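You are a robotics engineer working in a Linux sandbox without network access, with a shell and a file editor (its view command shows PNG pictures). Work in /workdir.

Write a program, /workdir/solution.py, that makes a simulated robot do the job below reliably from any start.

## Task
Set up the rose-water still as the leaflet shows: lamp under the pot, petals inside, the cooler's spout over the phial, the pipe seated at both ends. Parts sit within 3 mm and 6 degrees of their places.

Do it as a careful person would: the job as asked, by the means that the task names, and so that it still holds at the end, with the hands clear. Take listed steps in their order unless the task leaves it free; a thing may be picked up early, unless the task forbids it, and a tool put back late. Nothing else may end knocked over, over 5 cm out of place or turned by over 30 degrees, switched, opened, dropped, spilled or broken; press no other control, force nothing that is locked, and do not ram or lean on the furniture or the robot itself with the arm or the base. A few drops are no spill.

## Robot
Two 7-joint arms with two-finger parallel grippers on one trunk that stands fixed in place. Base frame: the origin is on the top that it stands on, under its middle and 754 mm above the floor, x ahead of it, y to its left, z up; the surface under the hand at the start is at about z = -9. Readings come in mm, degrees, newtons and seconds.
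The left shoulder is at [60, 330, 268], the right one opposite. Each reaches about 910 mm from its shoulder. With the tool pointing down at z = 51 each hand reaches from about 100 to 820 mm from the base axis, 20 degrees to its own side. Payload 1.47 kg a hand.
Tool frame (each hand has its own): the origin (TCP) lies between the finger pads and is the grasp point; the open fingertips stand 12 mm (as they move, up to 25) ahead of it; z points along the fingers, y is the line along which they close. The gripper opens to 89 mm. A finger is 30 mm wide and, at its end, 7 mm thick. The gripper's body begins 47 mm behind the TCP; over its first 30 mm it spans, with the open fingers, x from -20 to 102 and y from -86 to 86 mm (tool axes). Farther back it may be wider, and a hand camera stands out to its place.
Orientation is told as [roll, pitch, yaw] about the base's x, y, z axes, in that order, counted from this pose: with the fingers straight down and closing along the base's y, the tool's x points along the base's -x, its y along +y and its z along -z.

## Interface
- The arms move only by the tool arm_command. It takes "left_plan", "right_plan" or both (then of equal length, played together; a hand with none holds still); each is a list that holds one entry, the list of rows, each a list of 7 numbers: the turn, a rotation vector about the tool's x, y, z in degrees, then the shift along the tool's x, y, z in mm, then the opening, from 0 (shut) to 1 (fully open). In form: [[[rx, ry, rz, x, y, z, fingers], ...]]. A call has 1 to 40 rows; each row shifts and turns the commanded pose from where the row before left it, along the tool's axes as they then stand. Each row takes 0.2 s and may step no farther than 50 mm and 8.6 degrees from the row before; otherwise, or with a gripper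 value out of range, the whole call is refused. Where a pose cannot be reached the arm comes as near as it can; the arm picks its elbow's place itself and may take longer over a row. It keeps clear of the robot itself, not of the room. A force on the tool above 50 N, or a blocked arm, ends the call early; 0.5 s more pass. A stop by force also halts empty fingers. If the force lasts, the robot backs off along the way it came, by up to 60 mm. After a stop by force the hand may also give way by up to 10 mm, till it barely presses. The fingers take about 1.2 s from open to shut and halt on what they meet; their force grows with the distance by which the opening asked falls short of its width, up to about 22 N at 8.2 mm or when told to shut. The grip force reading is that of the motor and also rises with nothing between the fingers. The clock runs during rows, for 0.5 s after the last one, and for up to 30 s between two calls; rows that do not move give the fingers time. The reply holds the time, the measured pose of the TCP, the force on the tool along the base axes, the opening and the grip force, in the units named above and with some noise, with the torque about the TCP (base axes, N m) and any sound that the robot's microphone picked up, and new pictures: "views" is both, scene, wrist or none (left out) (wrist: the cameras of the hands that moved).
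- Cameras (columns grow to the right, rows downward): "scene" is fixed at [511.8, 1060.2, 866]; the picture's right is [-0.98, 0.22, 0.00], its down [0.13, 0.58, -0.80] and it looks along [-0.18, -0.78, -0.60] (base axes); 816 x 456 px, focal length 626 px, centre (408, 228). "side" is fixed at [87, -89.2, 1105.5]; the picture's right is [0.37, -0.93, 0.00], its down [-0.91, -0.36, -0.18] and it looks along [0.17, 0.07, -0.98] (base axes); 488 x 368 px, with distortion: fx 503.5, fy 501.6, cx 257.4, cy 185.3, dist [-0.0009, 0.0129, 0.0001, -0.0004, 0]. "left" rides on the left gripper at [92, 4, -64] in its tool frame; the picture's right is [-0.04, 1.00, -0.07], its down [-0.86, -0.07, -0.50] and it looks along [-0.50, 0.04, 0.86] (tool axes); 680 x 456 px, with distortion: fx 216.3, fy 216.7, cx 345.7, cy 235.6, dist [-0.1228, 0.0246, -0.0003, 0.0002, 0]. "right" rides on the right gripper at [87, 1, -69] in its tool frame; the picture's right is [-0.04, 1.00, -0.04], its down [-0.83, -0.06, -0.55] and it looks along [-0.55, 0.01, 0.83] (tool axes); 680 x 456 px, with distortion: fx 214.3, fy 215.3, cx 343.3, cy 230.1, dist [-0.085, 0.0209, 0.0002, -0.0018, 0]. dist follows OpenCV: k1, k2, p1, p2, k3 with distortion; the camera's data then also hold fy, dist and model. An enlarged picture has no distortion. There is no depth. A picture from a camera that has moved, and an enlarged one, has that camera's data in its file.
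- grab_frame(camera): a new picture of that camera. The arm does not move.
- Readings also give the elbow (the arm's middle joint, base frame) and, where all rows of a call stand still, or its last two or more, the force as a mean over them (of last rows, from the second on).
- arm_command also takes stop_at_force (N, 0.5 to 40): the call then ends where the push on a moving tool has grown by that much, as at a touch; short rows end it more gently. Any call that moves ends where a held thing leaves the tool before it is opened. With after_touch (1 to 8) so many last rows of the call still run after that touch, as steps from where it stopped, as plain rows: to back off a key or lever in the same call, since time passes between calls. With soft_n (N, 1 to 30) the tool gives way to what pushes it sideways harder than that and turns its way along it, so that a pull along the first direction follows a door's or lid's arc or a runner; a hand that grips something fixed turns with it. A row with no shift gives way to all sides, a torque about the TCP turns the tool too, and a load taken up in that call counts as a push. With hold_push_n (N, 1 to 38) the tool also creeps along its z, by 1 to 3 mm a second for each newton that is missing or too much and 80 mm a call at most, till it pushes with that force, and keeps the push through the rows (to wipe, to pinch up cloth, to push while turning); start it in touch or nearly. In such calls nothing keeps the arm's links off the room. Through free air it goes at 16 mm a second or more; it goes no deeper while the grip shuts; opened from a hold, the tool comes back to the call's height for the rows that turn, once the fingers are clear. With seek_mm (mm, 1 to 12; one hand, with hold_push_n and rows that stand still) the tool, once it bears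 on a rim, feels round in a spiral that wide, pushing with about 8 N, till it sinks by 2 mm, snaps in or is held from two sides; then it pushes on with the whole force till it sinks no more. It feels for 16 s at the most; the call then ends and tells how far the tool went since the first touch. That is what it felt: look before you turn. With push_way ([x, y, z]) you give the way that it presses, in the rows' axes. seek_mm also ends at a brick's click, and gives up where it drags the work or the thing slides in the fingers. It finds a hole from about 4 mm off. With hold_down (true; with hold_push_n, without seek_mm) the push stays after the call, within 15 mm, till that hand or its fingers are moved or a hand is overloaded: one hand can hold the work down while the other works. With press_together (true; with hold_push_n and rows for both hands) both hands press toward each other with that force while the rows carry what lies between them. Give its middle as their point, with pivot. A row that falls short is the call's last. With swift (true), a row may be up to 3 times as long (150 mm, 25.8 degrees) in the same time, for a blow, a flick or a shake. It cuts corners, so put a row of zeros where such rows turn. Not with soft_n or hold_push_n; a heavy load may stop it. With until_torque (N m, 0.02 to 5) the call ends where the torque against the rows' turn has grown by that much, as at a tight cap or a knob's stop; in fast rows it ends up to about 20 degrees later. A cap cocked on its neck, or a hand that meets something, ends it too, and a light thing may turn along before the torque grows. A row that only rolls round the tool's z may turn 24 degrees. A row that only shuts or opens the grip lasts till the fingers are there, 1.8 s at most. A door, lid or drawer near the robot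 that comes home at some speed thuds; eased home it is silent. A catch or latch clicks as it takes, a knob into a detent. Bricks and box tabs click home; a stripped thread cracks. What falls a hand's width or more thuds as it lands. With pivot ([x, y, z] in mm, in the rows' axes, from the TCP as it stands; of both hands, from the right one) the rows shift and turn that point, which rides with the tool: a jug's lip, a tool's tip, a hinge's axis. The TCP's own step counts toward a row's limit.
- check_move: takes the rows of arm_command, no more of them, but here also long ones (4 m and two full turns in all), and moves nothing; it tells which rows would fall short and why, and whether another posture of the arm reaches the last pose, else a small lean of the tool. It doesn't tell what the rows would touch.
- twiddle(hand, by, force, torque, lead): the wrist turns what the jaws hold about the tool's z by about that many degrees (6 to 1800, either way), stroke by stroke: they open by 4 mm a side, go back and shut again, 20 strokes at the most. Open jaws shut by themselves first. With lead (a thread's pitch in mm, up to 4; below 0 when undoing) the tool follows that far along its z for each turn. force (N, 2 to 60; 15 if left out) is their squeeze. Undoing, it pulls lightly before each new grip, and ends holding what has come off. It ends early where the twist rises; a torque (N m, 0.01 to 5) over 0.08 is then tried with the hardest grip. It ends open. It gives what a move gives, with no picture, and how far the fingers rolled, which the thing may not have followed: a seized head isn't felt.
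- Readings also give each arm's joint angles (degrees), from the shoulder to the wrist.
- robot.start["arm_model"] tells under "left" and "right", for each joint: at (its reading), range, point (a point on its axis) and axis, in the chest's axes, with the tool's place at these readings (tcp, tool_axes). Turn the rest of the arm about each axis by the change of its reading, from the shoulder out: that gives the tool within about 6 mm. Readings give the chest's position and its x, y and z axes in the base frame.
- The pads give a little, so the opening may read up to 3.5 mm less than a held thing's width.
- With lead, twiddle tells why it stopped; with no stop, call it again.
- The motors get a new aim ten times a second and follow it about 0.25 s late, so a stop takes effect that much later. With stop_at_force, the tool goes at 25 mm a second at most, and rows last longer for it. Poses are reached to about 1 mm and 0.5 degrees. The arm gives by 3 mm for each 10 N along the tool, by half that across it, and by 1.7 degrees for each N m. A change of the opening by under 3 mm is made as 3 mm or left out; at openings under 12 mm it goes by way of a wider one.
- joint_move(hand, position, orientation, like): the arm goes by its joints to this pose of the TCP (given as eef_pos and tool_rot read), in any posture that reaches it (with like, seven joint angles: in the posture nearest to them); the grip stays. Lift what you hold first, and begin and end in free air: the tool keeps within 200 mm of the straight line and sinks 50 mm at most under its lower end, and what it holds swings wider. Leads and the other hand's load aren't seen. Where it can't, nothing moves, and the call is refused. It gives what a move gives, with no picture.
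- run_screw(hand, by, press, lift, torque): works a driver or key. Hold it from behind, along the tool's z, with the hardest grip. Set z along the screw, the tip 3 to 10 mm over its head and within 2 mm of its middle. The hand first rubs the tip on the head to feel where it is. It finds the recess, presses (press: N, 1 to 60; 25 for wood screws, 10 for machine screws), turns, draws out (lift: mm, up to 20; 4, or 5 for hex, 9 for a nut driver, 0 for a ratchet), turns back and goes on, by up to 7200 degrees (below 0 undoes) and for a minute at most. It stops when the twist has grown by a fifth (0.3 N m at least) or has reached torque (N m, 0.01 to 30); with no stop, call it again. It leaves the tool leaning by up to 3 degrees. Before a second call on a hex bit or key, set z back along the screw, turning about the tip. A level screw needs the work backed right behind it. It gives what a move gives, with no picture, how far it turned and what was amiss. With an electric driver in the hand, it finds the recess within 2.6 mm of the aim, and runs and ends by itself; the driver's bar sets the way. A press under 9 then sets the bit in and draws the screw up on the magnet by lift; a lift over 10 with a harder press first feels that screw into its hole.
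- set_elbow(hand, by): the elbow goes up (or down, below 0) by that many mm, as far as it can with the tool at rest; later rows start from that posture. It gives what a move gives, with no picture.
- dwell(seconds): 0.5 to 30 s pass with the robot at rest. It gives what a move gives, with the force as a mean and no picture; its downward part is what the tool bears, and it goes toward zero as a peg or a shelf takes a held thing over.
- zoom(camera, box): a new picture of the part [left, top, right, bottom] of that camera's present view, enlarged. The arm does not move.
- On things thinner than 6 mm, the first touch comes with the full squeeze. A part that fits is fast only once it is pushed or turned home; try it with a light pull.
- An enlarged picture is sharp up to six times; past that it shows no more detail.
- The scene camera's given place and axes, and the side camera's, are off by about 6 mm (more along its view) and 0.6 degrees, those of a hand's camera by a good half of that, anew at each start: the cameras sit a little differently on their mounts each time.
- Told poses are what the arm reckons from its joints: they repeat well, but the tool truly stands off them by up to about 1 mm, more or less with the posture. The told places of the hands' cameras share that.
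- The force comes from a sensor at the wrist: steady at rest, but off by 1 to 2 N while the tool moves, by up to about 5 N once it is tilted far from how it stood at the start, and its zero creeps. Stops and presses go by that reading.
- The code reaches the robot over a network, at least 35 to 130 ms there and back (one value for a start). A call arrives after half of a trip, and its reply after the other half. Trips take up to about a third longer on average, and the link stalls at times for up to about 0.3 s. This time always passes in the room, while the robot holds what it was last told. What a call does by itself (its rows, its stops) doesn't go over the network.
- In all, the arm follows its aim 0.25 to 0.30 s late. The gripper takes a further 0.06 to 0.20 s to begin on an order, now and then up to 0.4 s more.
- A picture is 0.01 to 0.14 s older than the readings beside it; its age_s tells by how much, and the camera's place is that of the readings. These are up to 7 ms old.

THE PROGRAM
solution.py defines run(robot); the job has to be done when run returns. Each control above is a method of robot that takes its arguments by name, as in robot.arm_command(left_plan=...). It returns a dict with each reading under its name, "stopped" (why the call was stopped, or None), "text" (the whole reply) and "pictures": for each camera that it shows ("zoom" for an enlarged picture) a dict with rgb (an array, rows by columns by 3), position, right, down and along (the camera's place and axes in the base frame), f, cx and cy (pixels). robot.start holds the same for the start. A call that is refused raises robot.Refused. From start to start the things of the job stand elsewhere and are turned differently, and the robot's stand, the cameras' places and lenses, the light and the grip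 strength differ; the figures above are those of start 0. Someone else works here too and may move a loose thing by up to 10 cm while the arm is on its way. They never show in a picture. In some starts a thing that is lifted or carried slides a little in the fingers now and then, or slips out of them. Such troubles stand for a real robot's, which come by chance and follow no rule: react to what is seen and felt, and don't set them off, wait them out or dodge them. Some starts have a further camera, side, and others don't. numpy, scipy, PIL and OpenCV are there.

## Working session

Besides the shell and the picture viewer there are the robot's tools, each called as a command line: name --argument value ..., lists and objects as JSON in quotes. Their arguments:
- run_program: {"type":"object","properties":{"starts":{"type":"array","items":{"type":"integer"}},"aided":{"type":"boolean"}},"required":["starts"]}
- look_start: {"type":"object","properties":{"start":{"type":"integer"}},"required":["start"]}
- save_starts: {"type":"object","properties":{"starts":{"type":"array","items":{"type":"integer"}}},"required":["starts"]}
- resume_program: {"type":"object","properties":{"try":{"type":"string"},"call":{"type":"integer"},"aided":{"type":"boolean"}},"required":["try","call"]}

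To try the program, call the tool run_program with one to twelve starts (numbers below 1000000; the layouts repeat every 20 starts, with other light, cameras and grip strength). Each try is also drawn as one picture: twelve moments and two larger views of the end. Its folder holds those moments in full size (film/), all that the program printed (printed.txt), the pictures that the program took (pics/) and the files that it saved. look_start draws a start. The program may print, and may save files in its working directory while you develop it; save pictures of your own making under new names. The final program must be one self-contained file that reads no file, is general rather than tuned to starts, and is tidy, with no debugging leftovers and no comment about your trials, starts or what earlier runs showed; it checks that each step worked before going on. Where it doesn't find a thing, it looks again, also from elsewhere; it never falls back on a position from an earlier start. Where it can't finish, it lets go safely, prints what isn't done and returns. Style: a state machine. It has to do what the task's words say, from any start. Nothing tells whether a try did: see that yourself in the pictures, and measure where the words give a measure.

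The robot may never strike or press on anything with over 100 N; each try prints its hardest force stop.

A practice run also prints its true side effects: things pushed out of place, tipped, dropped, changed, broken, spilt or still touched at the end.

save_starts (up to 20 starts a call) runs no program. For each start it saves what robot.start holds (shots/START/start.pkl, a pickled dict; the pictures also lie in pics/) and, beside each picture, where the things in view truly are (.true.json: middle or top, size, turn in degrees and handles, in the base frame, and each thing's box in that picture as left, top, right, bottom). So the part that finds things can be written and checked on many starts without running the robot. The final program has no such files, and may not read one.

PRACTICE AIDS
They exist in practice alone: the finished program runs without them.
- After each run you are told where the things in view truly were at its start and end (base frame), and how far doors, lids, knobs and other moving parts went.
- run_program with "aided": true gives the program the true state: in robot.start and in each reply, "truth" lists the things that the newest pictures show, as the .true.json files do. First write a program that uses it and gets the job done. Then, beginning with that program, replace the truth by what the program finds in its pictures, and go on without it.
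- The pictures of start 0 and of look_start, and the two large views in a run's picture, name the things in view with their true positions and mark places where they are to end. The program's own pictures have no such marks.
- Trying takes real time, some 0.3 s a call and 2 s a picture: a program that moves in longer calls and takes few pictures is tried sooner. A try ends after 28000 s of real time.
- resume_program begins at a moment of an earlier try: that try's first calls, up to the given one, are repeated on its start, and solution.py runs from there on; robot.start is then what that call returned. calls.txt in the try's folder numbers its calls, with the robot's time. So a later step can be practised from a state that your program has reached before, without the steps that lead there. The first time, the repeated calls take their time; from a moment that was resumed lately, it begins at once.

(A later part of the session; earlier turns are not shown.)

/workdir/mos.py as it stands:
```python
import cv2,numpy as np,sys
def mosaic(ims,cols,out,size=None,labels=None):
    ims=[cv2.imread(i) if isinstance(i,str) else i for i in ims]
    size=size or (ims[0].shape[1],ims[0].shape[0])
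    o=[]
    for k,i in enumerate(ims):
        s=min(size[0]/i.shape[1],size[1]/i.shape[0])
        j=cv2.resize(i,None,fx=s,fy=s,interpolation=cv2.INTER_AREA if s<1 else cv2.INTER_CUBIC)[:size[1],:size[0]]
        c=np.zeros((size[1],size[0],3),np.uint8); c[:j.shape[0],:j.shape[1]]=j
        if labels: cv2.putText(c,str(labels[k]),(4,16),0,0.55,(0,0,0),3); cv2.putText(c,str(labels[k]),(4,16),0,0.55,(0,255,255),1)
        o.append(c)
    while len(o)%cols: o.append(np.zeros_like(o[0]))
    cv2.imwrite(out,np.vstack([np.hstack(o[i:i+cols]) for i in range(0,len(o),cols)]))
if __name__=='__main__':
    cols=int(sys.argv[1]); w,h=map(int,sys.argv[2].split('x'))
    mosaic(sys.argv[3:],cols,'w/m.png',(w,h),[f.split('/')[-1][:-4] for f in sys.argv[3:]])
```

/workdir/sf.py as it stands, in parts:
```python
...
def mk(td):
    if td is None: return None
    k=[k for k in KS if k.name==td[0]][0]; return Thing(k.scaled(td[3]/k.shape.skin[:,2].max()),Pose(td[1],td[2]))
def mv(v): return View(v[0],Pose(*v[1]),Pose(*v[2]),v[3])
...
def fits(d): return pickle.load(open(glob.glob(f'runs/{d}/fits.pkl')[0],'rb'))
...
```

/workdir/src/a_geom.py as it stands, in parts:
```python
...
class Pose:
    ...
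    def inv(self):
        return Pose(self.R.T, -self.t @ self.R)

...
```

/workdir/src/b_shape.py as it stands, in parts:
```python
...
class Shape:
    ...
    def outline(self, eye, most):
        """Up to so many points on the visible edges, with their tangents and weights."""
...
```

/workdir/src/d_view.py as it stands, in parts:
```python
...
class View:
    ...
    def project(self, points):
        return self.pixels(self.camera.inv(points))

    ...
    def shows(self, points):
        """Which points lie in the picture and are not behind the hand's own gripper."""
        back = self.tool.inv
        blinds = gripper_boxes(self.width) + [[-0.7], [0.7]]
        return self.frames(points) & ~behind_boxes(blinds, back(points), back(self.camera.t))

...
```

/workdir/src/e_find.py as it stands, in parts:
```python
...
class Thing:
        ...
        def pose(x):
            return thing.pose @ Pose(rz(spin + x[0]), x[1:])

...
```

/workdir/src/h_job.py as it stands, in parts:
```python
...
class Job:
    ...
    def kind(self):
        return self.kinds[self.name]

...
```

```bash
cd /workdir && sed -n 565,676p runs/020_start78/log.txt | cut -c1-190
```

```text
  search#174 pipe 2 0.78 (array([ 303.19, -356.58,   -0.55]), 92.7, -64) 1.1s
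  fit#175 pipe 1 q 0.66 dx [ 0.63  0.03  1.1  -2.87 -0.42  0.34]  at [ 276.38 -368.15    2.13] tilt 93.6 yaw -63.8
== APPROACH pipe t=853.3 real=1074
  swing r [ 329. -342.  286.]  [ -5. -40.   3. 141.   0.  81.  62.]
  follow r 2 -> [ 328.8 -341.7   65.7] err [-0.58  0.3  -0.31] 0.1d w 24.0 F [-0.1  0.3 -0.5] 
== GRASP pipe t=861.3 real=1079
  follow r 2 -> [ 329.  -341.7   66. ] err [-0.18  0.2   0.1 ] 0.1d w 24.0 F [-0.1  0.2 -0.5] 
  fit#176 pipe 1 q 0.69 dx [ 1.53 -0.21  2.47 -0.33 -1.45 -0.07]  at [ 277.19 -368.26    2.49] tilt 91.6 yaw -64.3
  fit#177 pipe 1 q 0.87 dx [ 0.56  2.48  0.73 -0.38 -0.75  0.22]  at [ 276.28 -365.71    1.11] tilt 92.2 yaw -64.0
  follow r 2 -> [ 328.  -340.3   24.5] err [ 0.39 -0.03  4.13] 0.4d w 24.0 F [-0.2  0.7  1.4] stopped in row 12 (right hand): the force on the tool changed by as much as was asked; the
PRINT pipe: the move was stopped in row 12 (right hand): the force on the tool changed by as much as was asked; the commanded pose now lies on the row's line, as far along as the tool got
== RECOVER pipe t=866.1 real=1084
  follow r 2 -> [ 328.  -340.4   24.5] err [ 0.  -0.1  0. ] 0.0d w 31.9 F [ 0.   0.2 -0.6] 
  follow r 2 -> [ 328.4 -340.4  285.5] err [ 0.4  0.  -0.2] 0.0d w 31.9 F [ 0.   0.2 -0.5] 
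== INSPECT pipe t=870.2 real=1087
  swing r [ 184. -710.  398.]  [-69. -14.  -2. 103.  -0.  90.   0.]
  swing l [210.  78. 286.]  [ 57. -55.   2. 155.   1.  61.   1.]
  swing l [318.  -5. 286.]  [ 29.   2.  24. 103.  -0.  90.   2.]
  fit#178 stand 2 q 0.70 dx [ 1.3   1.66  0.15 -0.03  0.   -0.05] [ 0.   -0.16  0.05  0.02] at [196.08 -22.53 -10.8 ] tilt 0.2 yaw 117.6
  fit#179 phial 2 q 0.63 dx [ 0.66  0.54 -0.75 -1.34 -0.15  0.02] [ 0.   -0.21 -0.23  0.08] at [146.08  70.85   7.33] tilt 1.0 
  fit#180 pot 2 q 0.83 dx [-0.39 -0.63 -0.08 -0.02  0.25  0.02] [ 0.   -0.63  0.64  0.15] at [233.31 -93.87  47.46] tilt 0.5 
  fit#181 dome 2 q 0.78 dx [-0.64 -0.71 -0.2   0.02  0.03  0.01] [ 0.   -0.67  0.6  -0.03] at [233.37 -94.45 135.16] tilt 0.4 
  fit#182 cooler 2 q 0.80 dx [ 0.75  1.56 -0.22 -0.39 -0.67  0.98] [ 0.   -0.11  0.16  0.02] at [174.46  20.1   74.41] tilt 0.7 yaw 117.6
  seated cooler True [ 0.45  0.35 -0.03] tilt 0.8 [-0.67  0.48  0.01]
  seated dome True [-0.18 -0.14 -0.39] tilt 0.1 
  seated pot True [0.58 0.48 0.38] tilt 0.5 
  seated phial True [-1.    0.78 -0.12] tilt 0.9 
== CHOOSE pipe t=882.3 real=1098
== LOCATE pipe t=882.3 real=1098
  swing l [184. 711. 398.]  [-69. -14.  -2. 103.  -1.  90.   0.]
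  swing r [ 254. -254.  286.]  [ 21. -59.   0. 151.   0.  85.  -0.]
  swing r [ 198. -437.  286.]  [-36. -72.  -1. 156.  -1.  89.   1.]
  fit#183 pipe 2 q 0.80 dx [-2.55 -1.93  1.51  1.12  0.95 -0.24] [ 0.   -1.12  0.02 -0.18] at [ 273.7  -367.54    2.85] tilt 92.6 yaw -64.2
  search#184 pipe 1 0.27 (array([ 314.6 , -355.84,   23.25]), 8.2, 105) 0.8s
  search#185 pipe 2 0.80 (array([ 301.13, -356.07,    1.68]), 92.1, -64) 1.0s
  fit#186 pipe 1 q 0.84 dx [ 4.06  1.59  0.22 -2.18 -3.44 -0.97]  at [ 277.46 -365.51    1.59] tilt 89.9 yaw -65.3
== APPROACH pipe t=894.9 real=1111
  swing r [ 327. -342.  286.]  [ -3. -41.   1. 142.   0.  81.  62.]
  follow r 2 -> [ 325.6 -341.8   66.3] err [-1.14  0.27 -0.99] 0.1d w 31.9 F [ 0.1  0.5 -0.6] 
== GRASP pipe t=902.8 real=1115
  follow r 2 -> [ 326.3 -342.    66.5] err [-0.04 -0.02 -0.44] 0.1d w 24.0 F [ 0.3  0.4 -0.2] 
  fit#187 pipe 1 q 0.79 dx [ 3.82 -0.64  1.16 -1.69 -1.15 -0.02]  at [ 277.41 -368.19    3.56] tilt 91.8 yaw -64.3
  fit#188 pipe 1 q 0.90 dx [ 2.84  2.18  0.65  0.26 -0.49  0.04]  at [ 276.46 -365.43    2.97] tilt 91.6 yaw -64.2
  follow r 2 -> [ 327.8 -340.1   23.8] err [-0.09  0.59  0.51] 0.3d w 24.0 F [0.1 0.9 1.3] 
  fit#189 pipe 1 q 0.84 dx [ 0.78 -0.09  0.85 -0.38 -0.5   0.24]  at [ 277.28 -365.63    3.66] tilt 91.3 yaw -64.0
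  follow r 1 -> [ 328.5 -340.4   24. ] err [ 0.07  0.14 -0.26] 0.2d w 24.0 F [ 0.2  0.5 -0.2] 
  follow r 2 -> [ 328.4 -340.4   23.9] err [-0.05  0.09 -0.27] 0.1d w 8.8 F [ 0.1  0.4 -0.3] 
  follow r 1 -> [ 328.3 -340.7   48.6] err [-0.1 -0.3 -0.3] 0.1d w 8.8 F [ 0.2  0.3 -1. ] 
== CARRY pipe t=912.9 real=1126
  follow r 18 -> [179.  -50.6 272.1] err [0.76 0.04 1.26] 0.2d w 8.8 F [-0.1  1.  -0.7] 
  follow r 4 -> [267.   -4.  232.6] err [0.3  0.   0.77] 0.2d w 8.8 F [-0.2  1.1 -0.4] 
  follow r 3 -> [222.2 -27.4 269.2] err [-0.27 -0.08  0.14] 0.2d w 8.8 F [ 0.   1.  -0.5] 
  fit#190 dome 3 q 0.73 dx [ 0.26 -3.11  1.81  0.71  0.04  0.  ] [ 0.   -0.03 -0.01  0.01  0.06  0.02 -0.02] at [233.61 -97.15 136.97] tilt 1.1 
  fit#191 cooler 3 q 0.84 dx [-1.25 -1.84  1.74  0.34  0.77 -0.15] [ 0.   -0.05 -0.05  0.04  0.14 -0.08 -0.07] at [172.41  18.6   76.05] tilt 0.2 yaw 117.4
  REFUSED joint_move it found no way there; nothing moved
  swing l [444. 133. 307.] ('FAILED', array([  3.69,  14.78,   4.52,  92.71,  33.46, 107.69,  46.  ])) [-69. -14.  -2. 103.  -1.  90.   0.]
  REFUSED joint_move it found no way there; nothing moved
  swing l [481.  64. 307.] ('FAILED', array([ 15.79,  35.45,   0.8 ,  61.92,  32.7 , 119.81,  46.  ])) [-69. -14.  -2. 103.  -1.  90.   0.]
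  swing l [391. 189. 307.]  [ 19.  -4. -20. 116.  36. 101.  48.]
== SEAT pipe t=931.2 real=1147
  fit#192 dome 1 q 0.45 dx [-1.91 -0.84 -1.65  0.    0.    0.  ]  at [231.7  -97.99 135.32] tilt 1.1 
  fit#193 cooler 1 q 0.81 dx [-1.78 -0.31 -1.56  0.    0.    0.  ]  at [170.62  18.29  74.5 ] tilt 0.2 yaw 117.4
PRINT pipe: the other hand does not make out the seat
== RECOVER pipe t=931.2 real=1149
  follow r 1 -> [222.6 -27.7 287.9] err [ 0.4  -0.3   0.49] 0.0d w 8.8 F [ 0.   0.9 -0.4] 
== CARRY pipe t=933.5 real=1151
  swing l [184. 711. 398.]  [-69. -14.  -2. 103.  -1.  90.   1.]
  follow r 3 -> [178.5 -53.  271.2] err [0.43 0.33 0.38] 0.2d w 8.8 F [ 0.1  1.2 -0.6] 
  follow r 4 -> [267.5  -7.2 233.8] err [ 0.98 -0.53  0.24] 0.1d w 8.8 F [-0.2  1.1 -0.4] 
  follow r 3 -> [222.4 -30.3 270.8] err [ 0.1  -0.3  -0.09] 0.1d w 8.8 F [-0.1  1.1 -0.6] 
  fit#194 dome 3 q 0.71 dx [-0.11 -0.51 -0.21  0.2  -0.11 -0.  ] [ 0.   -0.02 -0.03  0.03  0.01  0.04 -0.06] at [233.56 -97.55 136.77] tilt 1.2 
  fit#195 cooler 3 q 0.86 dx [-0.09 -0.07  0.07  0.01 -0.02 -0.07] [ 0.   -0.11 -0.08  0.08  0.01  0.07 -0.07] at [172.32  18.54  76.12] tilt 0.2 yaw 117.4
  REFUSED joint_move it found no way there; nothing moved
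  swing l [444. 132. 307.] ('FAILED', array([  3.81,  14.78,   4.43,  92.75,  33.5 , 107.65,  46.  ])) [-69. -14.  -2. 103.  -1.  90.   1.]
  REFUSED joint_move it found no way there; nothing moved
  swing l [481.  64. 307.] ('FAILED', array([ 15.85,  35.45,   0.74,  61.95,  32.75, 119.79,  46.  ])) [-69. -14.  -2. 103.  -1.  90.   1.]
  swing l [391. 189. 307.]  [ 17.  -4. -18. 116.  36. 101.  48.]
== SEAT pipe t=949.1 real=1171
  fit#196 dome 1 q 0.49 dx [-1.6  -0.35 -1.36  0.    0.    0.  ]  at [231.96 -97.9  135.41] tilt 1.2 
  fit#197 cooler 1 q 0.78 dx [-1.79 -0.59 -1.71  0.    0.    0.  ]  at [170.54  17.95  74.41] tilt 0.2 yaw 117.4
  fit#198 pipe 2 q 0.20 dx [1.46 0.25 0.4  0.02 0.05 0.23] [0. 0. 0. 0.] at [ 1.33 56.74 22.04] tilt 90.1 yaw 0.4
  fit#199 pipe 2 q 0.25 dx [ 3.06  0.31  0.33  0.05 -0.64 -1.28] [0. 0. 0. 0.] at [ 3.79 56.79 21.99] tilt 90.2 yaw -1.1
  fit#200 pipe 2 q 0.32 dx [ 3.41 -1.8   0.52  1.61 -1.01 -3.85] [0. 0. 0. 0.] at [ 5.6  62.61 23.09] tilt 91.8 yaw -3.7
  fit#201 pipe 2 q 0.26 dx [ 3.97 -0.13  2.02 -1.07 -3.26 -2.1 ] [0. 0. 0. 0.] at [ 5.21 72.33 23.07] tilt 89.1 yaw -1.9
  fit#202 pipe 2 q 0.20 dx [ 3.92  0.09  1.29  1.56 -4.86 -1.56] [0. 0. 0. 0.] at [ 4.79 80.56 23.85] tilt 91.7 yaw -1.5
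PRINT pipe: cannot see how it sits in the hand
== RECOVER pipe t=949.1 real=1173
  follow r 1 -> [222.5 -29.9 288. ] err [0.1  0.4  0.77] 0.0d w 8.8 F [-0.1  1.  -0.6] 
== CARRY pipe t=951.3 real=1175
  swing l [184. 711. 398.]  [-70. -14.  -2. 103.  -0.  90.   0.]
  follow r 3 -> [177.9 -54.2 271. ] err [-0.11 -0.4   0.52] 0.2d w 8.8 F [ 0.2  1.1 -0.5] 
  follow r 4 -> [266.5  -6.6 233.3] err [ 0.04  0.53 -0.19] 0.2d w 8.8 F [-0.1  1.2 -0.4] 
  follow r 3 -> [221.8 -30.9 271.1] err [-0.43 -0.43  0.26] 0.1d w 8.8 F [-0.1  1.2 -0.5] 
  fit#203 dome 3 q 0.71 dx [ 0.03  0.03 -0.07  0.23  0.11  0.  ] [ 0.   -0.02 -0.01  0.01  0.05  0.03 -0.05] at [233.52 -97.39 136.7 ] tilt 1.5 
  fit#204 cooler 3 q 0.84 dx [-0.04 -0.05 -0.05 -0.05  0.02  0.07] [ 0.   -0.04 -0.02  0.02  0.04  0.06 -0.09] at [172.28  18.44  76.08] tilt 0.2 yaw 117.5
  REFUSED joint_move it found no way there; nothing moved
  swing l [444. 132. 307.] ('FAILED', array([  3.81,  14.78,   4.43,  92.75,  33.5 , 107.65,  46.  ])) [-70. -14.  -2. 103.  -0.  90.   0.]
  REFUSED joint_move it found no way there; nothing moved
  swing l [481.  64. 307.] ('FAILED', array([ 15.86,  35.46,   0.74,  61.95,  32.75, 119.78,  46.  ])) [-70. -14.  -2. 103.  -0.  90.   0.]
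  swing l [391. 189. 307.]  [ 19.  -4. -21. 116.  36. 101.  48.]
== SEAT pipe t=966.9 real=1194
  fit#205 dome 1 q 0.49 dx [-1.49 -0.06 -1.58  0.    0.    0.  ]  at [232.03 -97.45 135.12] tilt 1.5 
  fit#206 cooler 1 q 0.79 dx [-1.64 -0.24 -1.9   0.    0.    0.  ]  at [170.65  18.2   74.18] tilt 0.2 yaw 117.5
  fit#207 pipe 2 q 0.17 dx [ 0.27  0.25  0.28 -0.04  0.58  0.09] [0. 0. 0. 0.] at [ 0.22 56.74 21.88] tilt 90.1 yaw 0.2
  fit#208 pipe 2 q 0.24 dx [ 3.9   0.27 -1.11  0.08  0.18  0.35] [0. 0. 0. 0.] at [ 3.7  56.76 20.57] tilt 90.2 yaw 0.5
  fit#209 pipe 2 q 0.34 dx [ 5.23 -2.03 -1.61  2.97  1.06 -3.94] [0. 0. 0. 0.] at [ 7.45 62.34 21.7 ] tilt 93.0 yaw -3.8
  fit#210 pipe 2 q 0.27 dx [ 4.43 -0.22  2.97 -0.74 -2.35 -1.75] [0. 0. 0. 0.] at [ 5.35 72.26 24.21] tilt 89.4 yaw -1.6
  fit#211 pipe 2 q 0.20 dx [ 4.28  0.06  2.38 -0.24 -6.44 -1.08] [0. 0. 0. 0.] at [ 4.76 80.55 23.92] tilt 89.9 yaw -0.9
PRINT pipe: cannot see how it sits in the hand
== RECOVER pipe t=966.9 real=1196
  follow r 1 -> [221.7 -30.6 287. ] err [-0.1   0.3  -0.19] 0.0d w 8.8 F [ 0.1  1.1 -0.5] 
== CARRY pipe t=969.1 real=1198
```

```bash
cd /workdir && export OMP_NUM_THREADS=1 && cat lib.py | head -60; cat > w/full.py <<'E'
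# usage: full.py run fit:view ... full pictures with overlays
import sys; sys.path.insert(0,'/workdir')
from sf import *
ims=[];L=[]
for a in sys.argv[1:]:
    if '_' in a: F=fits(a); continue
    f=F[int(a.split(':')[0])]; t=mk(f[1]) or mk(f[0])
    for j,v in enumerate(f[2]):
        if ':' in a and str(j) not in a.split(':')[1]: continue
        v=mv(v); im=(255*(v.rgb[...,::-1]/255.)**.75).astype(np.uint8).copy()
        P,T,w=t.kind.shape.outline(t.pose.inv(v.camera.t),260); W=t.pose(P)
        for p in v.project(W[v.shows(W)]): cv2.circle(im,tuple(int(x) for x in p*16),14,(0,255,0),-1,cv2.LINE_AA,4)
        ims.append(cv2.resize(im,(680,456),interpolation=cv2.INTER_AREA)); L.append(f'{a} {t.kind.name} {f[-1]:.2f}')
mosaic(ims,min(2,len(ims)),'w/m.png',labels=L)
E
python3 w/full.py 020_start78 196 198 189
```

```text
import glob,os,pickle,json,sys,time
for _f in sorted(glob.glob('/workdir/src/*.py')): exec(compile(open(_f).read(),_f,'exec'))
from mos import mosaic
np.set_printoptions(precision=2,suppress=True,linewidth=200)
NAMES=dict(stand='still stand',lamp='spirit lamp',phial='blue phial',pot='copper still pot',basket='petal basket',dome='onion dome',cooler='coil cooler',pipe='swan-neck pipe')
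SH={n:globals()[n+'_shape']() for n in NAMES}
def campose(z): return Pose(np.stack([z['right'],z['down'],z['along']],1),z['position'])
def true_scale(T): return max(T['still stand']['size'])/300
def true_pose(T,n):
    t=T[NAMES[n]]; s=true_scale(T); R=rz(t['yaw']); k=SH[n].skin*s; mid=(k.min(0)+k.max(0))/2
    p=np.array(t['centre'],float)-R@mid
    return Pose(R,p)
def draw(view,shape,pose,im=None,up=1,shown=None,col=None):
    if im is None: im=cv2.resize((255*(view.rgb[...,::-1]/255.)**.75).astype(np.uint8),None,fx=up,fy=up,interpolation=cv2.INTER_CUBIC)
    P,T,w=shape.outline(pose.inv(view.camera.t),500)
    W=pose(P); k=(shown or view.shows)(W)
    for p,ww in zip(view.project(W[k]),w[k]):
        cv2.circle(im,tuple(int(v) for v in ((p+.5)*up-.5)*16),20 if up>1 else 10,col or ((0,255,0) if ww>=.7 else (255,255,0)),-1,cv2.LINE_AA,4)
    return im
def load9(s):
    D,T,M=pickle.load(open(f'runs/009_start{s}/survey.pkl','rb')); V=[]
    for h in M:
        m=Pose(*M[h]); mo=lambda x: Pose(turn(x[3:6])@m.R,m.t+x[:3])
        W=[(d[0],h,View(d[2],Pose(d[3],d[4])@m,Pose(d[3],d[4]),d[5])) for d in D if d[1]==h]
        x,q=fit([Sighting(v,pads_shape(v.width),lambda x:(mo(x).inv,1),v.frames) for t,_,v in W if t=='fingers'][:2],[3,3,5,.3,.3,.3],18,96)
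        for t,_,v in W: v.camera=v.tool@mo(x)
        V+=W; M[h]=(m,x,q)
    return V,T,M
S9=[43,46,54,56,20,33,19,12,15,5,10,17]
def cal9(s,K):
    f=f'w/cal{s}.pkl'
    V,T,M=load9(s)
    if os.path.exists(f): mounts,pose,scale,q=pickle.load(open(f,'rb'))
    else:
        mounts={h:[v.tool.inv@v.camera for t,hh,v in V if hh==h][0] for h in M}
        st,sc=search(K['stand'],[np.eye(3)],[v for t,h,v in V if t=='survey'][1::2],[],-4)
        st=Thing(st.kind,Pose(rz(heading(st.pose.R[:,0])),st.pose.t))
        mounts,pose,scale,q=calibrate(mounts,{h:[v for t,hh,v in V if hh==h and t=='fingers'] for h in M},{h:[v for t,hh,v in V if hh==h and t!='fingers'] for h in M},st)
        pickle.dump((mounts,pose,scale,q),open(f,'wb'))
    for t,h,v in V: v.camera=v.tool@mounts[h]
    return V,T,pose,scale*.955,q
class FakeRobot: pass
def true_world(s):
    from tl import truth,start
    T=truth(s)
    if len([n for n in NAMES if NAMES[n] in T])<8:
        T2=truth(s+20); T={**T2,**T}
    r=FakeRobot(); r.start=start(s); arms=[Arm(r,h) for h in('left','right')]
    K={k.name:k.scaled(true_scale(T)) for k in still_kinds()}
    return arms,K,{n:Thing(K[n],true_pose(T,n)) for n in NAMES if NAMES[n] in T},T
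```

View /workdir/w/m.png

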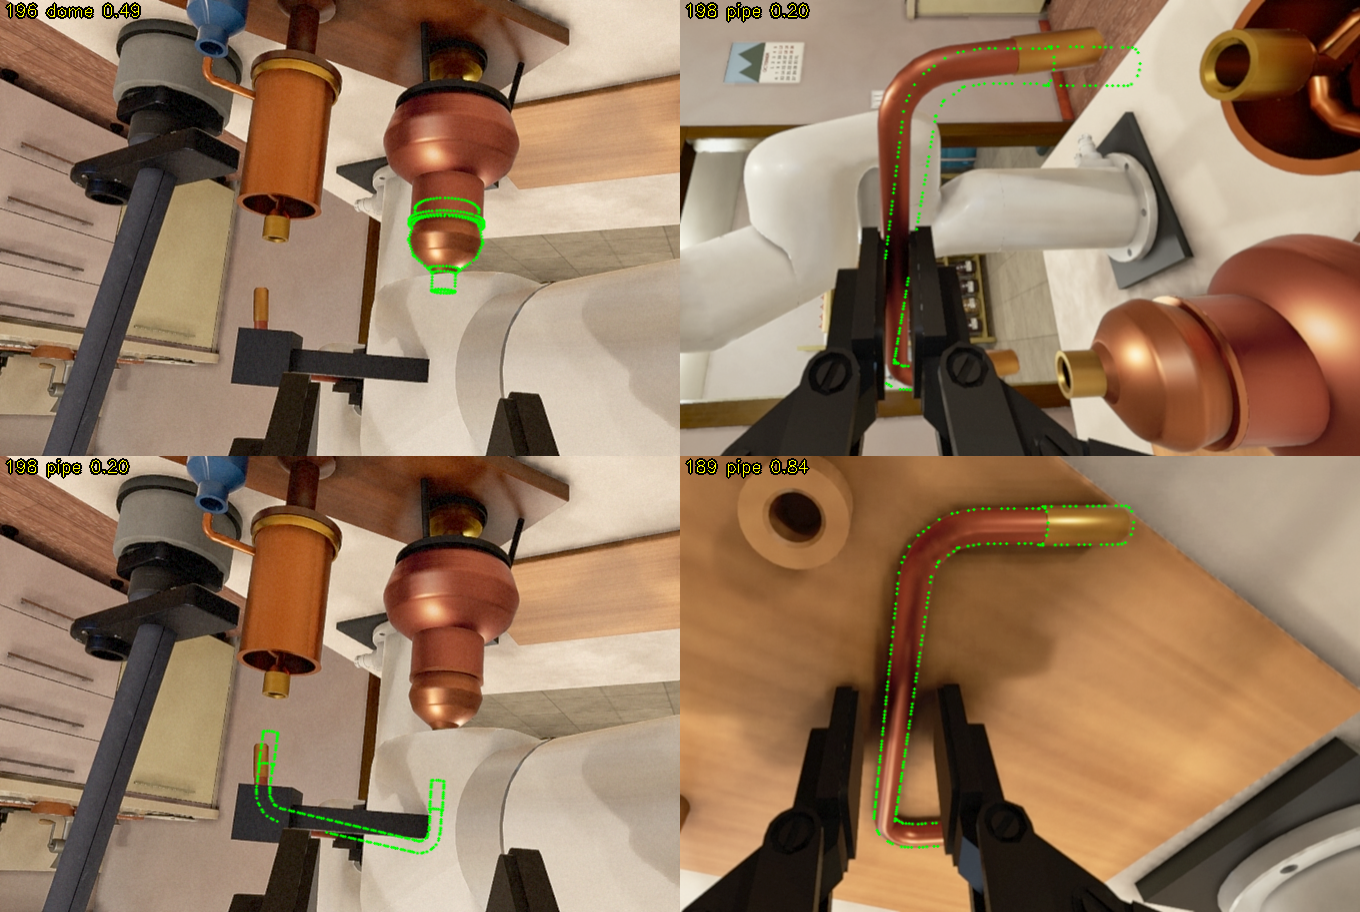

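```bash
cd /workdir && awk '/== LOCATE phial/{f=1} /== LOCATE pot/{f=0} f' runs/020_start86/log.txt | grep -E "^==|follow|phial|PRINT" | grep -v -E "== (CHOOSE|INSPECT|RECOVER)" | cut -c1-170 | head -70; grep TRUTH runs/020_start86/log.txt | head
```

```text
== LOCATE phial t=165.4 real=399
  follow l 2 -> [211.6  50.6 245.3] err [0.7  0.2  0.18] 0.1d w 26.4 F [-0.4 -0.1  0.3] 
  fit#29 phial 2 q 0.84 dx [-0.92 -0.38  1.54 -1.25 -0.01  1.87] [ 0.   -0.05 -0.08  0.19] at [ 214.19 -304.26   14.08] tilt 89.1 
  fit#30 phial 1 q 0.54 dx [ 1.53  0.79 -1.29  2.25 -0.03 -2.75]  at [ 217.22 -303.52   14.01] tilt 91.4 
== APPROACH phial t=177.8 real=410
  follow r 2 -> [ 236.3 -348.4   98.1] err [-0.4   0.51 -0.58] 0.3d w 88.9 F [-0.2  0.2 -0.2] 
== GRASP phial t=188.3 real=422
  follow r 2 -> [ 236.3 -348.3   98.1] err [-0.26  0.43 -0.37] 0.1d w 54.8 F [-0.2  0.2 -0.1] 
  fit#33 phial 1 q 0.72 dx [ 1.16  1.27 -1.36 -0.11  0.01 -0.67]  at [ 215.71 -303.     12.66] tilt 89.0 
  fit#34 phial 1 q 0.84 dx [ 0.41  0.78 -0.68 -0.45  0.   -0.09]  at [ 214.64 -303.48   13.15] tilt 88.7 
  follow r 2 -> [ 218.9 -347.2   28.8] err [0.67 0.76 1.1 ] 0.4d w 54.8 F [-0.2  0.1  1. ] stopped in row 17 (right hand): the force on the tool changed by as much as was
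PRINT phial: the move was stopped in row 17 (right hand): the force on the tool changed by as much as was asked; the commanded pose now lies on the row's line, as far alo
  follow r 2 -> [ 218.8 -347.1   28.9] err [-0.1  0.1  0.1] 0.0d w 62.7 F [-0.7  0.3  0.7] 
  follow r 2 -> [ 219.1 -347.4  245.3] err [ 0.3  -0.3   0.18] 0.1d w 62.7 F [-0.3  0.  -0.4] 
== LOCATE phial t=210.4 real=442
  fit#37 phial 2 q 0.79 dx [-0.27 -0.72  0.49  0.7   0.   -0.06] [ 0.    0.26 -0.2   0.19] at [ 214.4  -304.19   14.03] tilt 89.4 
  search#38 phial 1 0.31 (array([ 220.64, -329.44,   26.76]), 4.2, 0) 0.3s
  search#39 phial 1 0.32 (array([ 215.72, -331.57,   31.8 ]), 15.5, -30) 0.8s
  search#40 phial 1 0.80 (array([ 214.38, -335.66,   14.44]), 89.4, -89) 0.6s
  fit#41 phial 1 q 0.55 dx [ 1.56  0.6  -1.12  2.08 -0.02 -2.73]  at [ 217.46 -303.73   14.22] tilt 91.4 
== APPROACH phial t=222.2 real=455
  follow r 2 -> [ 236.9 -348.9   99.3] err [0.09 0.12 0.72] 0.2d w 62.7 F [-0.4  0.3 -0.6] 
== GRASP phial t=233.1 real=465
  follow r 2 -> [ 236.9 -348.9   99.4] err [0.06 0.08 0.57] 0.2d w 54.8 F [-0.3  0.2 -0.4] 
  fit#44 phial 1 q 0.70 dx [ 1.26  1.34 -1.11 -0.65  0.01 -0.27]  at [ 215.82 -302.94   12.73] tilt 88.7 
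  fit#45 phial 1 q 0.86 dx [ 0.4   0.91 -0.73 -0.28  0.    0.02]  at [ 214.8  -303.36   13.32] tilt 89.1 
  follow r 2 -> [ 218.7 -347.9   28.6] err [0.34 0.05 1.06] 0.5d w 54.8 F [-0.2  0.8  3.6] 
  fit#46 phial 1 q 0.86 dx [-1.23 -0.01 -0.63  0.41 -0.   -0.05]  at [ 213.61 -303.37   12.91] tilt 89.5 
  follow r 1 -> [ 218.  -348.3   28.7] err [ 0.87 -0.23  1.89] 0.4d w 54.8 F [-0.1  0.1  0.3] stopped in row 2 (right hand): the force on the tool changed by as much as w
PRINT phial: the move was stopped in row 2 (right hand): the force on the tool changed by as much as was asked; the commanded pose now lies on the row's line, as far alon
  follow r 2 -> [ 217.9 -348.3   28.8] err [-0.1  0.   0.1] 0.0d w 62.7 F [-0.5  0.4  0.4] 
  follow r 2 -> [ 217.9 -347.7  245.6] err [0.   0.6  0.48] 0.0d w 62.7 F [-0.1  0.1 -0.3] 
== LOCATE phial t=251.6 real=481
  fit#49 phial 2 q 0.81 dx [ 0.77 -0.56  1.25 -0.11  0.01  0.04] [0.   0.11 0.03 0.23] at [ 214.35 -303.93   14.1 ] tilt 89.4 
  fit#50 phial 1 q 0.54 dx [ 1.55  0.56 -1.04  2.31 -0.03 -2.79]  at [ 217.43 -303.43   14.32] tilt 91.7 
== APPROACH phial t=258.3 real=488
  follow r 2 -> [ 236.3 -349.2   98.3] err [-0.46 -0.52 -0.16] 0.1d w 62.7 F [-0.3 -0.1 -0.2] 
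== GRASP phial t=267.8 real=498
  follow r 2 -> [ 236.2 -349.2   98.4] err [-0.4  -0.34 -0.  ] 0.1d w 54.8 F [-0.1  0.1 -0.3] 
  fit#53 phial 1 q 0.69 dx [ 1.12  0.83 -0.91 -0.9   0.01 -0.33]  at [ 215.65 -303.11   12.69] tilt 88.5 
  fit#54 phial 1 q 0.84 dx [ 0.32  0.46 -0.58 -0.39  0.   -0.02]  at [ 214.67 -303.48   13.3 ] tilt 89.0 
  follow r 2 -> [ 217.9 -346.9   28.5] err [-0.31  1.14  0.9 ] 0.3d w 54.8 F [-0.3  0.3  0.7] stopped in row 17 (right hand): the force on the tool changed by as much as 
PRINT phial: the move was stopped in row 17 (right hand): the force on the tool changed by as much as was asked; the commanded pose now lies on the row's line, as far alo
  follow r 2 -> [ 217.8 -346.8   28.6] err [-0.1  0.1  0.1] 0.0d w 62.7 F [-0.6  0.3  0.6] 
  follow r 2 -> [ 218.  -346.7  245.4] err [0.2  0.1  0.28] 0.1d w 62.7 F [-0.3  0.  -0.3] 
== LOCATE phial t=289.2 real=515
  fit#57 phial 2 q 0.77 dx [-0.55 -0.36 -0.45  0.71  0.1  -0.44] [ 0.   -0.15  0.81 -0.05] at [ 214.37 -303.83   13.24] tilt 89.7 
  search#58 phial 1 0.27 (array([ 216.8 , -326.42,   28.27]), 6.4, 0) 0.3s
  search#59 phial 1 0.26 (array([ 215.38, -327.62,   29.39]), 16.5, 60) 1.0s
  search#60 phial 1 0.77 (array([ 214.22, -335.27,   13.45]), 89.7, -121) 0.6s
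  fit#61 phial 1 q 0.64 dx [ 0.51  0.54 -1.27  1.1  -0.02 -1.82]  at [ 215.87 -303.32   12.57] tilt 90.8 
== APPROACH phial t=300.9 real=529
  follow r 2 -> [ 237.4 -348.2   97.2] err [ 0.99  0.6  -0.13] 0.3d w 62.7 F [-0.1  0.   0. ] 
== GRASP phial t=311.5 real=537
  follow r 2 -> [ 237.4 -348.1   97.3] err [0.64 0.49 0.02] 0.2d w 54.8 F [-0.2 -0.1 -0.1] 
  fit#64 phial 1 q 0.73 dx [ 1.36  0.86  0.05 -0.05  0.01 -0.09]  at [ 215.78 -302.97   13.26] tilt 89.6 
  fit#66 phial 1 q 0.86 dx [0.44 0.43 0.   0.06 0.   0.24]  at [ 214.68 -303.4    13.28] tilt 89.8 
  follow r 2 -> [ 218.6 -349.    28.7] err [ 0.53 -0.83  1.73] 0.3d w 54.8 F [ 0.  -0.1  0.8] stopped in row 17 (right hand): the force on the tool changed by as much as 
PRINT phial: the move was stopped in row 17 (right hand): the force on the tool changed by as much as was asked; the commanded pose now lies on the row's line, as far alo
  follow r 2 -> [ 218.5 -348.9   28.8] err [-0.1  0.1  0.1] 0.0d w 62.7 F [-0.6  0.3  0.5] 
  follow r 2 -> [ 218.6 -348.9  244.6] err [ 0.1   0.   -0.52] 0.1d w 62.7 F [-0.1 -0.2 -0.2] 
== LOCATE phial t=332.9 real=554
  fit#69 phial 2 q 0.78 dx [-0.54 -1.73  0.13  0.39  0.12 -0.57] [ 0.   -0.23 -1.22  0.11] at [ 214.45 -305.13   13.62] tilt 90.1 
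  search#70 phial 1 0.25 (array([ 221.23, -326.59,   29.16]), 2.1, 0) 0.4s
  search#71 phial 1 0.35 (array([ 215.65, -323.2 ,   27.79]), 17.9, -30) 0.9s
  search#72 phial 1 0.77 (array([ 214.15, -336.45,   13.66]), 90.2, 131) 0.6s
  fit#73 phial 1 q 0.73 dx [-1.06 -2.44 -4.07 -1.13  0.03  0.51]  at [ 213.12 -307.57    8.94] tilt 89.0 
== APPROACH phial t=343.6 real=567
  follow r 2 -> [ 236.1 -349.6   97.4] err [-0.15  0.78 -0.01] 0.2d w 62.7 F [-0.3  0.   0.1] 
== GRASP phial t=353.7 real=574
  TRUTH spirit lamp [213.0, 504.0, 24.0] -> [214.0, 47.0, 33.0] yaw -24.0 tilt 0 size [47.0, 47.0, 38.0]
  TRUTH blue phial [215.0, -335.0, 15.0] -> [405.0, 77.0, 28.0] yaw -131.0 tilt 0 size [39.0, 39.0, 64.0]
  TRUTH blue phial [405.0, 77.0, 28.0] -> [216.0, 239.0, 45.0] yaw -146.0 tilt 0 size [39.0, 39.0, 64.0]
  TRUTH copper still pot [372.0, 531.0, 55.0] -> [214.0, 47.0, 106.0] yaw 65.0 tilt 0 size [110.0, 107.0, 102.0]
  TRUTH petal basket [210.0, 386.0, 37.0] -> [214.0, 46.0, 144.0] yaw 20.0 tilt 0 size [49.0, 49.0, 65.0]
  TRUTH onion dome [303.0, 345.0, 38.0] -> [214.0, 46.0, 178.0] yaw 35.0 tilt 0 size [58.0, 58.0, 66.0]
  TRUTH coil cooler [284.0, -96.0, 62.0] -> [216.0, 197.0, 140.0] yaw 89.0 tilt 0 size [93.0, 57.0, 115.0]
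  TRUTH swan-neck pipe [406.0, -160.0, 39.0] -> [215.0, 112.0, 219.0] yaw 89.0 tilt 0 size [142.0, 10.0, 70.0]
```

```bash
cd /workdir && awk '/== LOCATE cooler/{f=1} /== LOCATE pipe/{f=0} f' runs/020_start68/log.txt | grep -v -E "swing" | cut -c1-170 | head -50; grep -E "VERDICT|PRINT" runs/020_start68/log.txt;  grep -B3 "no longer where last" runs/020_start68/log.txt | cut -c1-170
```

```text
== LOCATE cooler t=441.6 real=653
  follow l 2 -> [320.9 110.  297. ] err [ 0.4   0.7  -0.05] 0.0d w 26.3 F [ 0.1 -0.7  0.3] 
  fit#110 cooler 2 q 0.87 dx [-1.54 -0.87 -0.32  0.05  0.46  5.09] [ 0.    1.19 -0.35 -0.01] at [ 284.07 -241.85    6.  ] tilt 0.1 yaw 114.1
  fit#111 cooler 2 q 0.87 dx [-0.06 -0.   -0.01  0.   -0.    0.27] [ 0.    1.2  -0.35 -0.01] at [ 284.08 -241.85    6.  ] tilt 0.1 yaw 114.1
  fit#112 cooler 1 q 0.64 dx [ 0.77 -0.86 -2.27  0.07 -0.12 -0.05]  at [ 284.96 -242.64    3.71] tilt 0.1 yaw 114.1
  fit#113 pipe 1 q 0.87 dx [ 0.25 -1.83  1.23  0.94  0.71  0.3 ]  at [ 356.32 -249.58    5.73] tilt 2.1 yaw -87.9
== APPROACH cooler t=454.7 real=665
  follow r 2 -> [ 283.9 -242.2  175.8] err [-0.3  -0.29 -0.68] 0.3d w 47.4 F [-0.3  0.4 -0.3] 
== GRASP cooler t=461.6 real=670
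  follow r 2 -> [ 283.9 -242.1  175.8] err [-0.19 -0.09 -0.44] 0.2d w 70.7 F [-0.3  0.2 -0.1] 
  fit#114 cooler 1 q 0.75 dx [-1.12  1.83 -1.72  0.19  0.05 -0.5 ]  at [ 282.78 -239.83    4.23] tilt 0.3 yaw 113.6
  fit#115 pipe 1 q 0.85 dx [ 0.08 -0.11 -0.24  0.73 -0.94 -0.43]  at [ 357.11 -247.97    4.25] tilt 0.5 yaw -88.6
  fit#116 cooler 1 q 0.94 dx [-0.28  1.17  0.26  0.1   0.04 -0.04]  at [ 283.75 -240.58    6.23] tilt 0.2 yaw 114.1
  follow r 2 -> [ 283.5 -240.7   89.6] err [-0.43  0.09 -0.27] 0.4d w 71.0 F [-0.2  0.3  0.2] 
  fit#117 cooler 1 q 0.94 dx [-0.21 -0.1  -0.17 -0.05 -0.21 -0.37]  at [ 283.66 -240.73    6.08] tilt 0.1 yaw 113.7
  follow r 1 -> [ 283.4 -240.7   89.5] err [-0.13  0.16 -0.22] 0.3d w 70.7 F [-0.3  0.4  0. ] 
  follow r 2 -> [ 283.4 -240.7   89.6] err [-0.08  0.11 -0.04] 0.2d w 54.4 F [-0.3  0.4  0.3] 
  follow r 1 -> [ 282.9 -240.9  114.7] err [-0.5 -0.2  0.1] 0.0d w 54.4 F [-0.4  0.4 -2.6] 
  fit#118 cooler 1 q 0.90 dx [-0.49  0.   -0.27 -0.09 -0.17 -0.24]  at [-0.24 -0.19 83.27] tilt 179.9 yaw -140.5
  fit#119 cooler 1 q 0.90 dx [-0.48  0.01 -0.29 -0.09 -0.19 -0.27]  at [-0.25 -0.18 83.26] tilt 179.9 yaw -140.5
== CARRY cooler t=472.6 real=680
  follow r 11 -> [243.9 -60.9 186.1] err [ 0.31 -0.42 -0.1 ] 0.4d w 54.0 F [ 0.1  0.1 -2.2] 
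  follow r 3 -> [241.4   4.6 186.3] err [-0.69  0.1   0.08] 0.3d w 54.0 F [-0.4  0.2 -1.8] 
  fit#120 stand 2 q 0.82 dx [ 0.26 -1.94 -0.44 -0.02 -0.01 -0.12] [ 0. -0. -0.  0.] at [272.19  40.38  -2.09] tilt 0.0 yaw -128.3
== SEAT cooler t=479.9 real=688
  fit#121 cooler 1 q 0.87 dx [ 0.35 -0.02  0.17  0.16  0.28 -0.15]  at [ 0.4  -0.39 83.4 ] tilt 179.6 yaw -140.6
  fit#122 cooler 1 q 0.88 dx [ 0.36 -0.03  0.19  0.15  0.3  -0.  ]  at [ 0.41 -0.37 83.42] tilt 179.6 yaw -140.5
  follow r 2 -> [242.6   1.7 185.9] err [ 0.38 -0.73  0.21] 0.4d w 54.0 F [ 0.   0.4 -2.3] 
  fit#123 cooler 1 q 0.89 dx [ 0.04 -0.01 -0.06 -0.02  0.03 -0.03]  at [ 0.47 -0.38 83.34] tilt 179.6 yaw -140.6
  fit#124 cooler 1 q 0.89 dx [ 0.04 -0.01 -0.06 -0.02  0.02 -0.02]  at [ 0.47 -0.38 83.34] tilt 179.6 yaw -140.6
  fit#125 stand 1 q 0.93 dx [ 0.17 -0.01  0.03  0.    0.    0.  ]  at [272.36  40.37  -2.07] tilt 0.0 yaw -128.3
  follow r 1 -> [241.7   2.1 181.7] err [-0.72 -0.29  0.04] 0.3d w 54.0 F [-0.2  0.2 -2.2] 
  follow r 1 -> [242.3   2.7 177.8] err [-0.12  0.31  0.14] 0.2d w 54.0 F [-0.2  0.4 -1.8] 
  follow r 1 -> [242.4   2.4 167.4] err [-0.01  0.01  7.09] 0.3d w 54.0 F [-0.1  0.3 -2.3] stopped in row 11 (right hand): the force on the tool changed by as much as was
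  follow r 2 -> [242.4   2.4 167.3] err [ 0.   0.  -0.1] 0.0d w 63.3 F [-0.2  0.3 -0.3] 
  TRUTH coil cooler [277.0, -225.0, 65.0] -> [231.0, -9.0, 142.0] yaw -132.0 tilt 0 size [92.0, 56.0, 114.0]
  follow r 1 -> [242.4   2.4 187.1] err [ 0.07  0.   -0.2 ] 0.1d w 63.3 F [-0.4  0.3 -0.6] 
  follow r 1 -> [242.4   2.1 231.6] err [ 0.16 -0.3  -0.5 ] 0.1d w 63.3 F [-0.2 -0.1 -0.1] 
== CHECK cooler t=490.9 real=699
  fit#126 cooler 1 q 0.93 dx [ 0.33  0.15 -0.33 -0.23 -0.01 -0.09]  at [242.66   2.78  83.58] tilt 0.1 yaw -128.5
  seated cooler True [-0.41  0.07 -0.39] tilt 0.1 [-0.06 -0.   -0.12]
== LOCATE cooler t=490.9 real=700
  follow r 2 -> [241.9   2.6 297. ] err [-0.5   0.5  -0.05] 0.0d w 63.3 F [-0.4  0.1  0. ] 
  fit#127 cooler 2 q 0.83 dx [-0.84  0.18 -0.42 -0.09  0.1  -2.86] [ 0.    0.52 -1.54 -0.02] at [242.26   2.56  83.14] tilt 0.2 yaw -131.3
  fit#128 cooler 2 q 0.85 dx [ 0.   -0.02  0.03  0.02  0.05  0.34] [ 0.    0.5  -1.54  0.03] at [242.16   2.61  83.17] tilt 0.2 yaw -132.2
  seated cooler True [-0.11 -0.14 -0.8 ] tilt 0.2 [-0.14 -0.15 -3.86]
  fit#129 stand 2 q 0.74 dx [-0.96  0.03 -0.1   0.01 -0.02  0.01] [ 0.   -0.29 -0.34 -0.14] at [271.41  40.41  -2.17] tilt 0.0 yaw -128.3
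  seated cooler True [-0.71  0.65 -0.68] tilt 0.2 [-0.15 -0.17 -3.87]
== CHOOSE cooler t=497.9 real=707
PRINT phial: no longer where last seen: phial
PRINT phial: no longer where last seen: phial
PRINT The still is set up.
VERDICT lamp:0.3/0 phial:1.5/0 pot:0.5/1 basket:1.2/1 dome:1.7/1 cooler:2.2/4 pipe:0.9/0 OK t=563.3
  fit#30 phial 1 q 0.44 dx [-1.33  1.97 -0.66  3.74  3.63  0.01]  at [ 239.14 -398.53   -2.1 ] tilt 5.2 
  fit#31 cooler 1 q 0.66 dx [ 0.08  4.16 -1.84 -1.02  0.59  3.61]  at [ 285.19 -237.92    4.78] tilt 1.1 yaw 112.6
  fit#32 pipe 1 q 0.81 dx [ 1.68 -0.27  1.27 -0.5  -0.48 -0.57]  at [ 358.44 -248.84    5.76] tilt 1.1 yaw -88.8
PRINT phial: no longer where last seen: phial
--
  fit#37 phial 2 q 0.91 dx [0.17 0.13 0.11 0.09 0.03 0.09] [0.   1.38 0.73 0.34] at [ 242.81 -402.18   -1.02] tilt 0.2 
  fit#38 phial 1 q 0.44 dx [-2.02  0.69 -0.73  0.12  5.13  0.01]  at [ 238.   -401.42   -1.63] tilt 5.1 
  fit#39 cooler 1 q 0.54 dx [-0.17  3.21 -0.63  1.28 -0.93  3.78]  at [ 286.42 -236.55    5.4 ] tilt 1.8 yaw 112.8
PRINT phial: no longer where last seen: phial
```

```bash
cd /workdir && export OMP_NUM_THREADS=1 && grep -i "cooler" runs/020_start68/printed.txt | head -3; ls runs/020_start68; python3 w/full.py 020_start68 111 116 126
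```

```text
calls.txt
film
film.png
fits.pkl
log.txt
pics
printed.txt
solution.py
```

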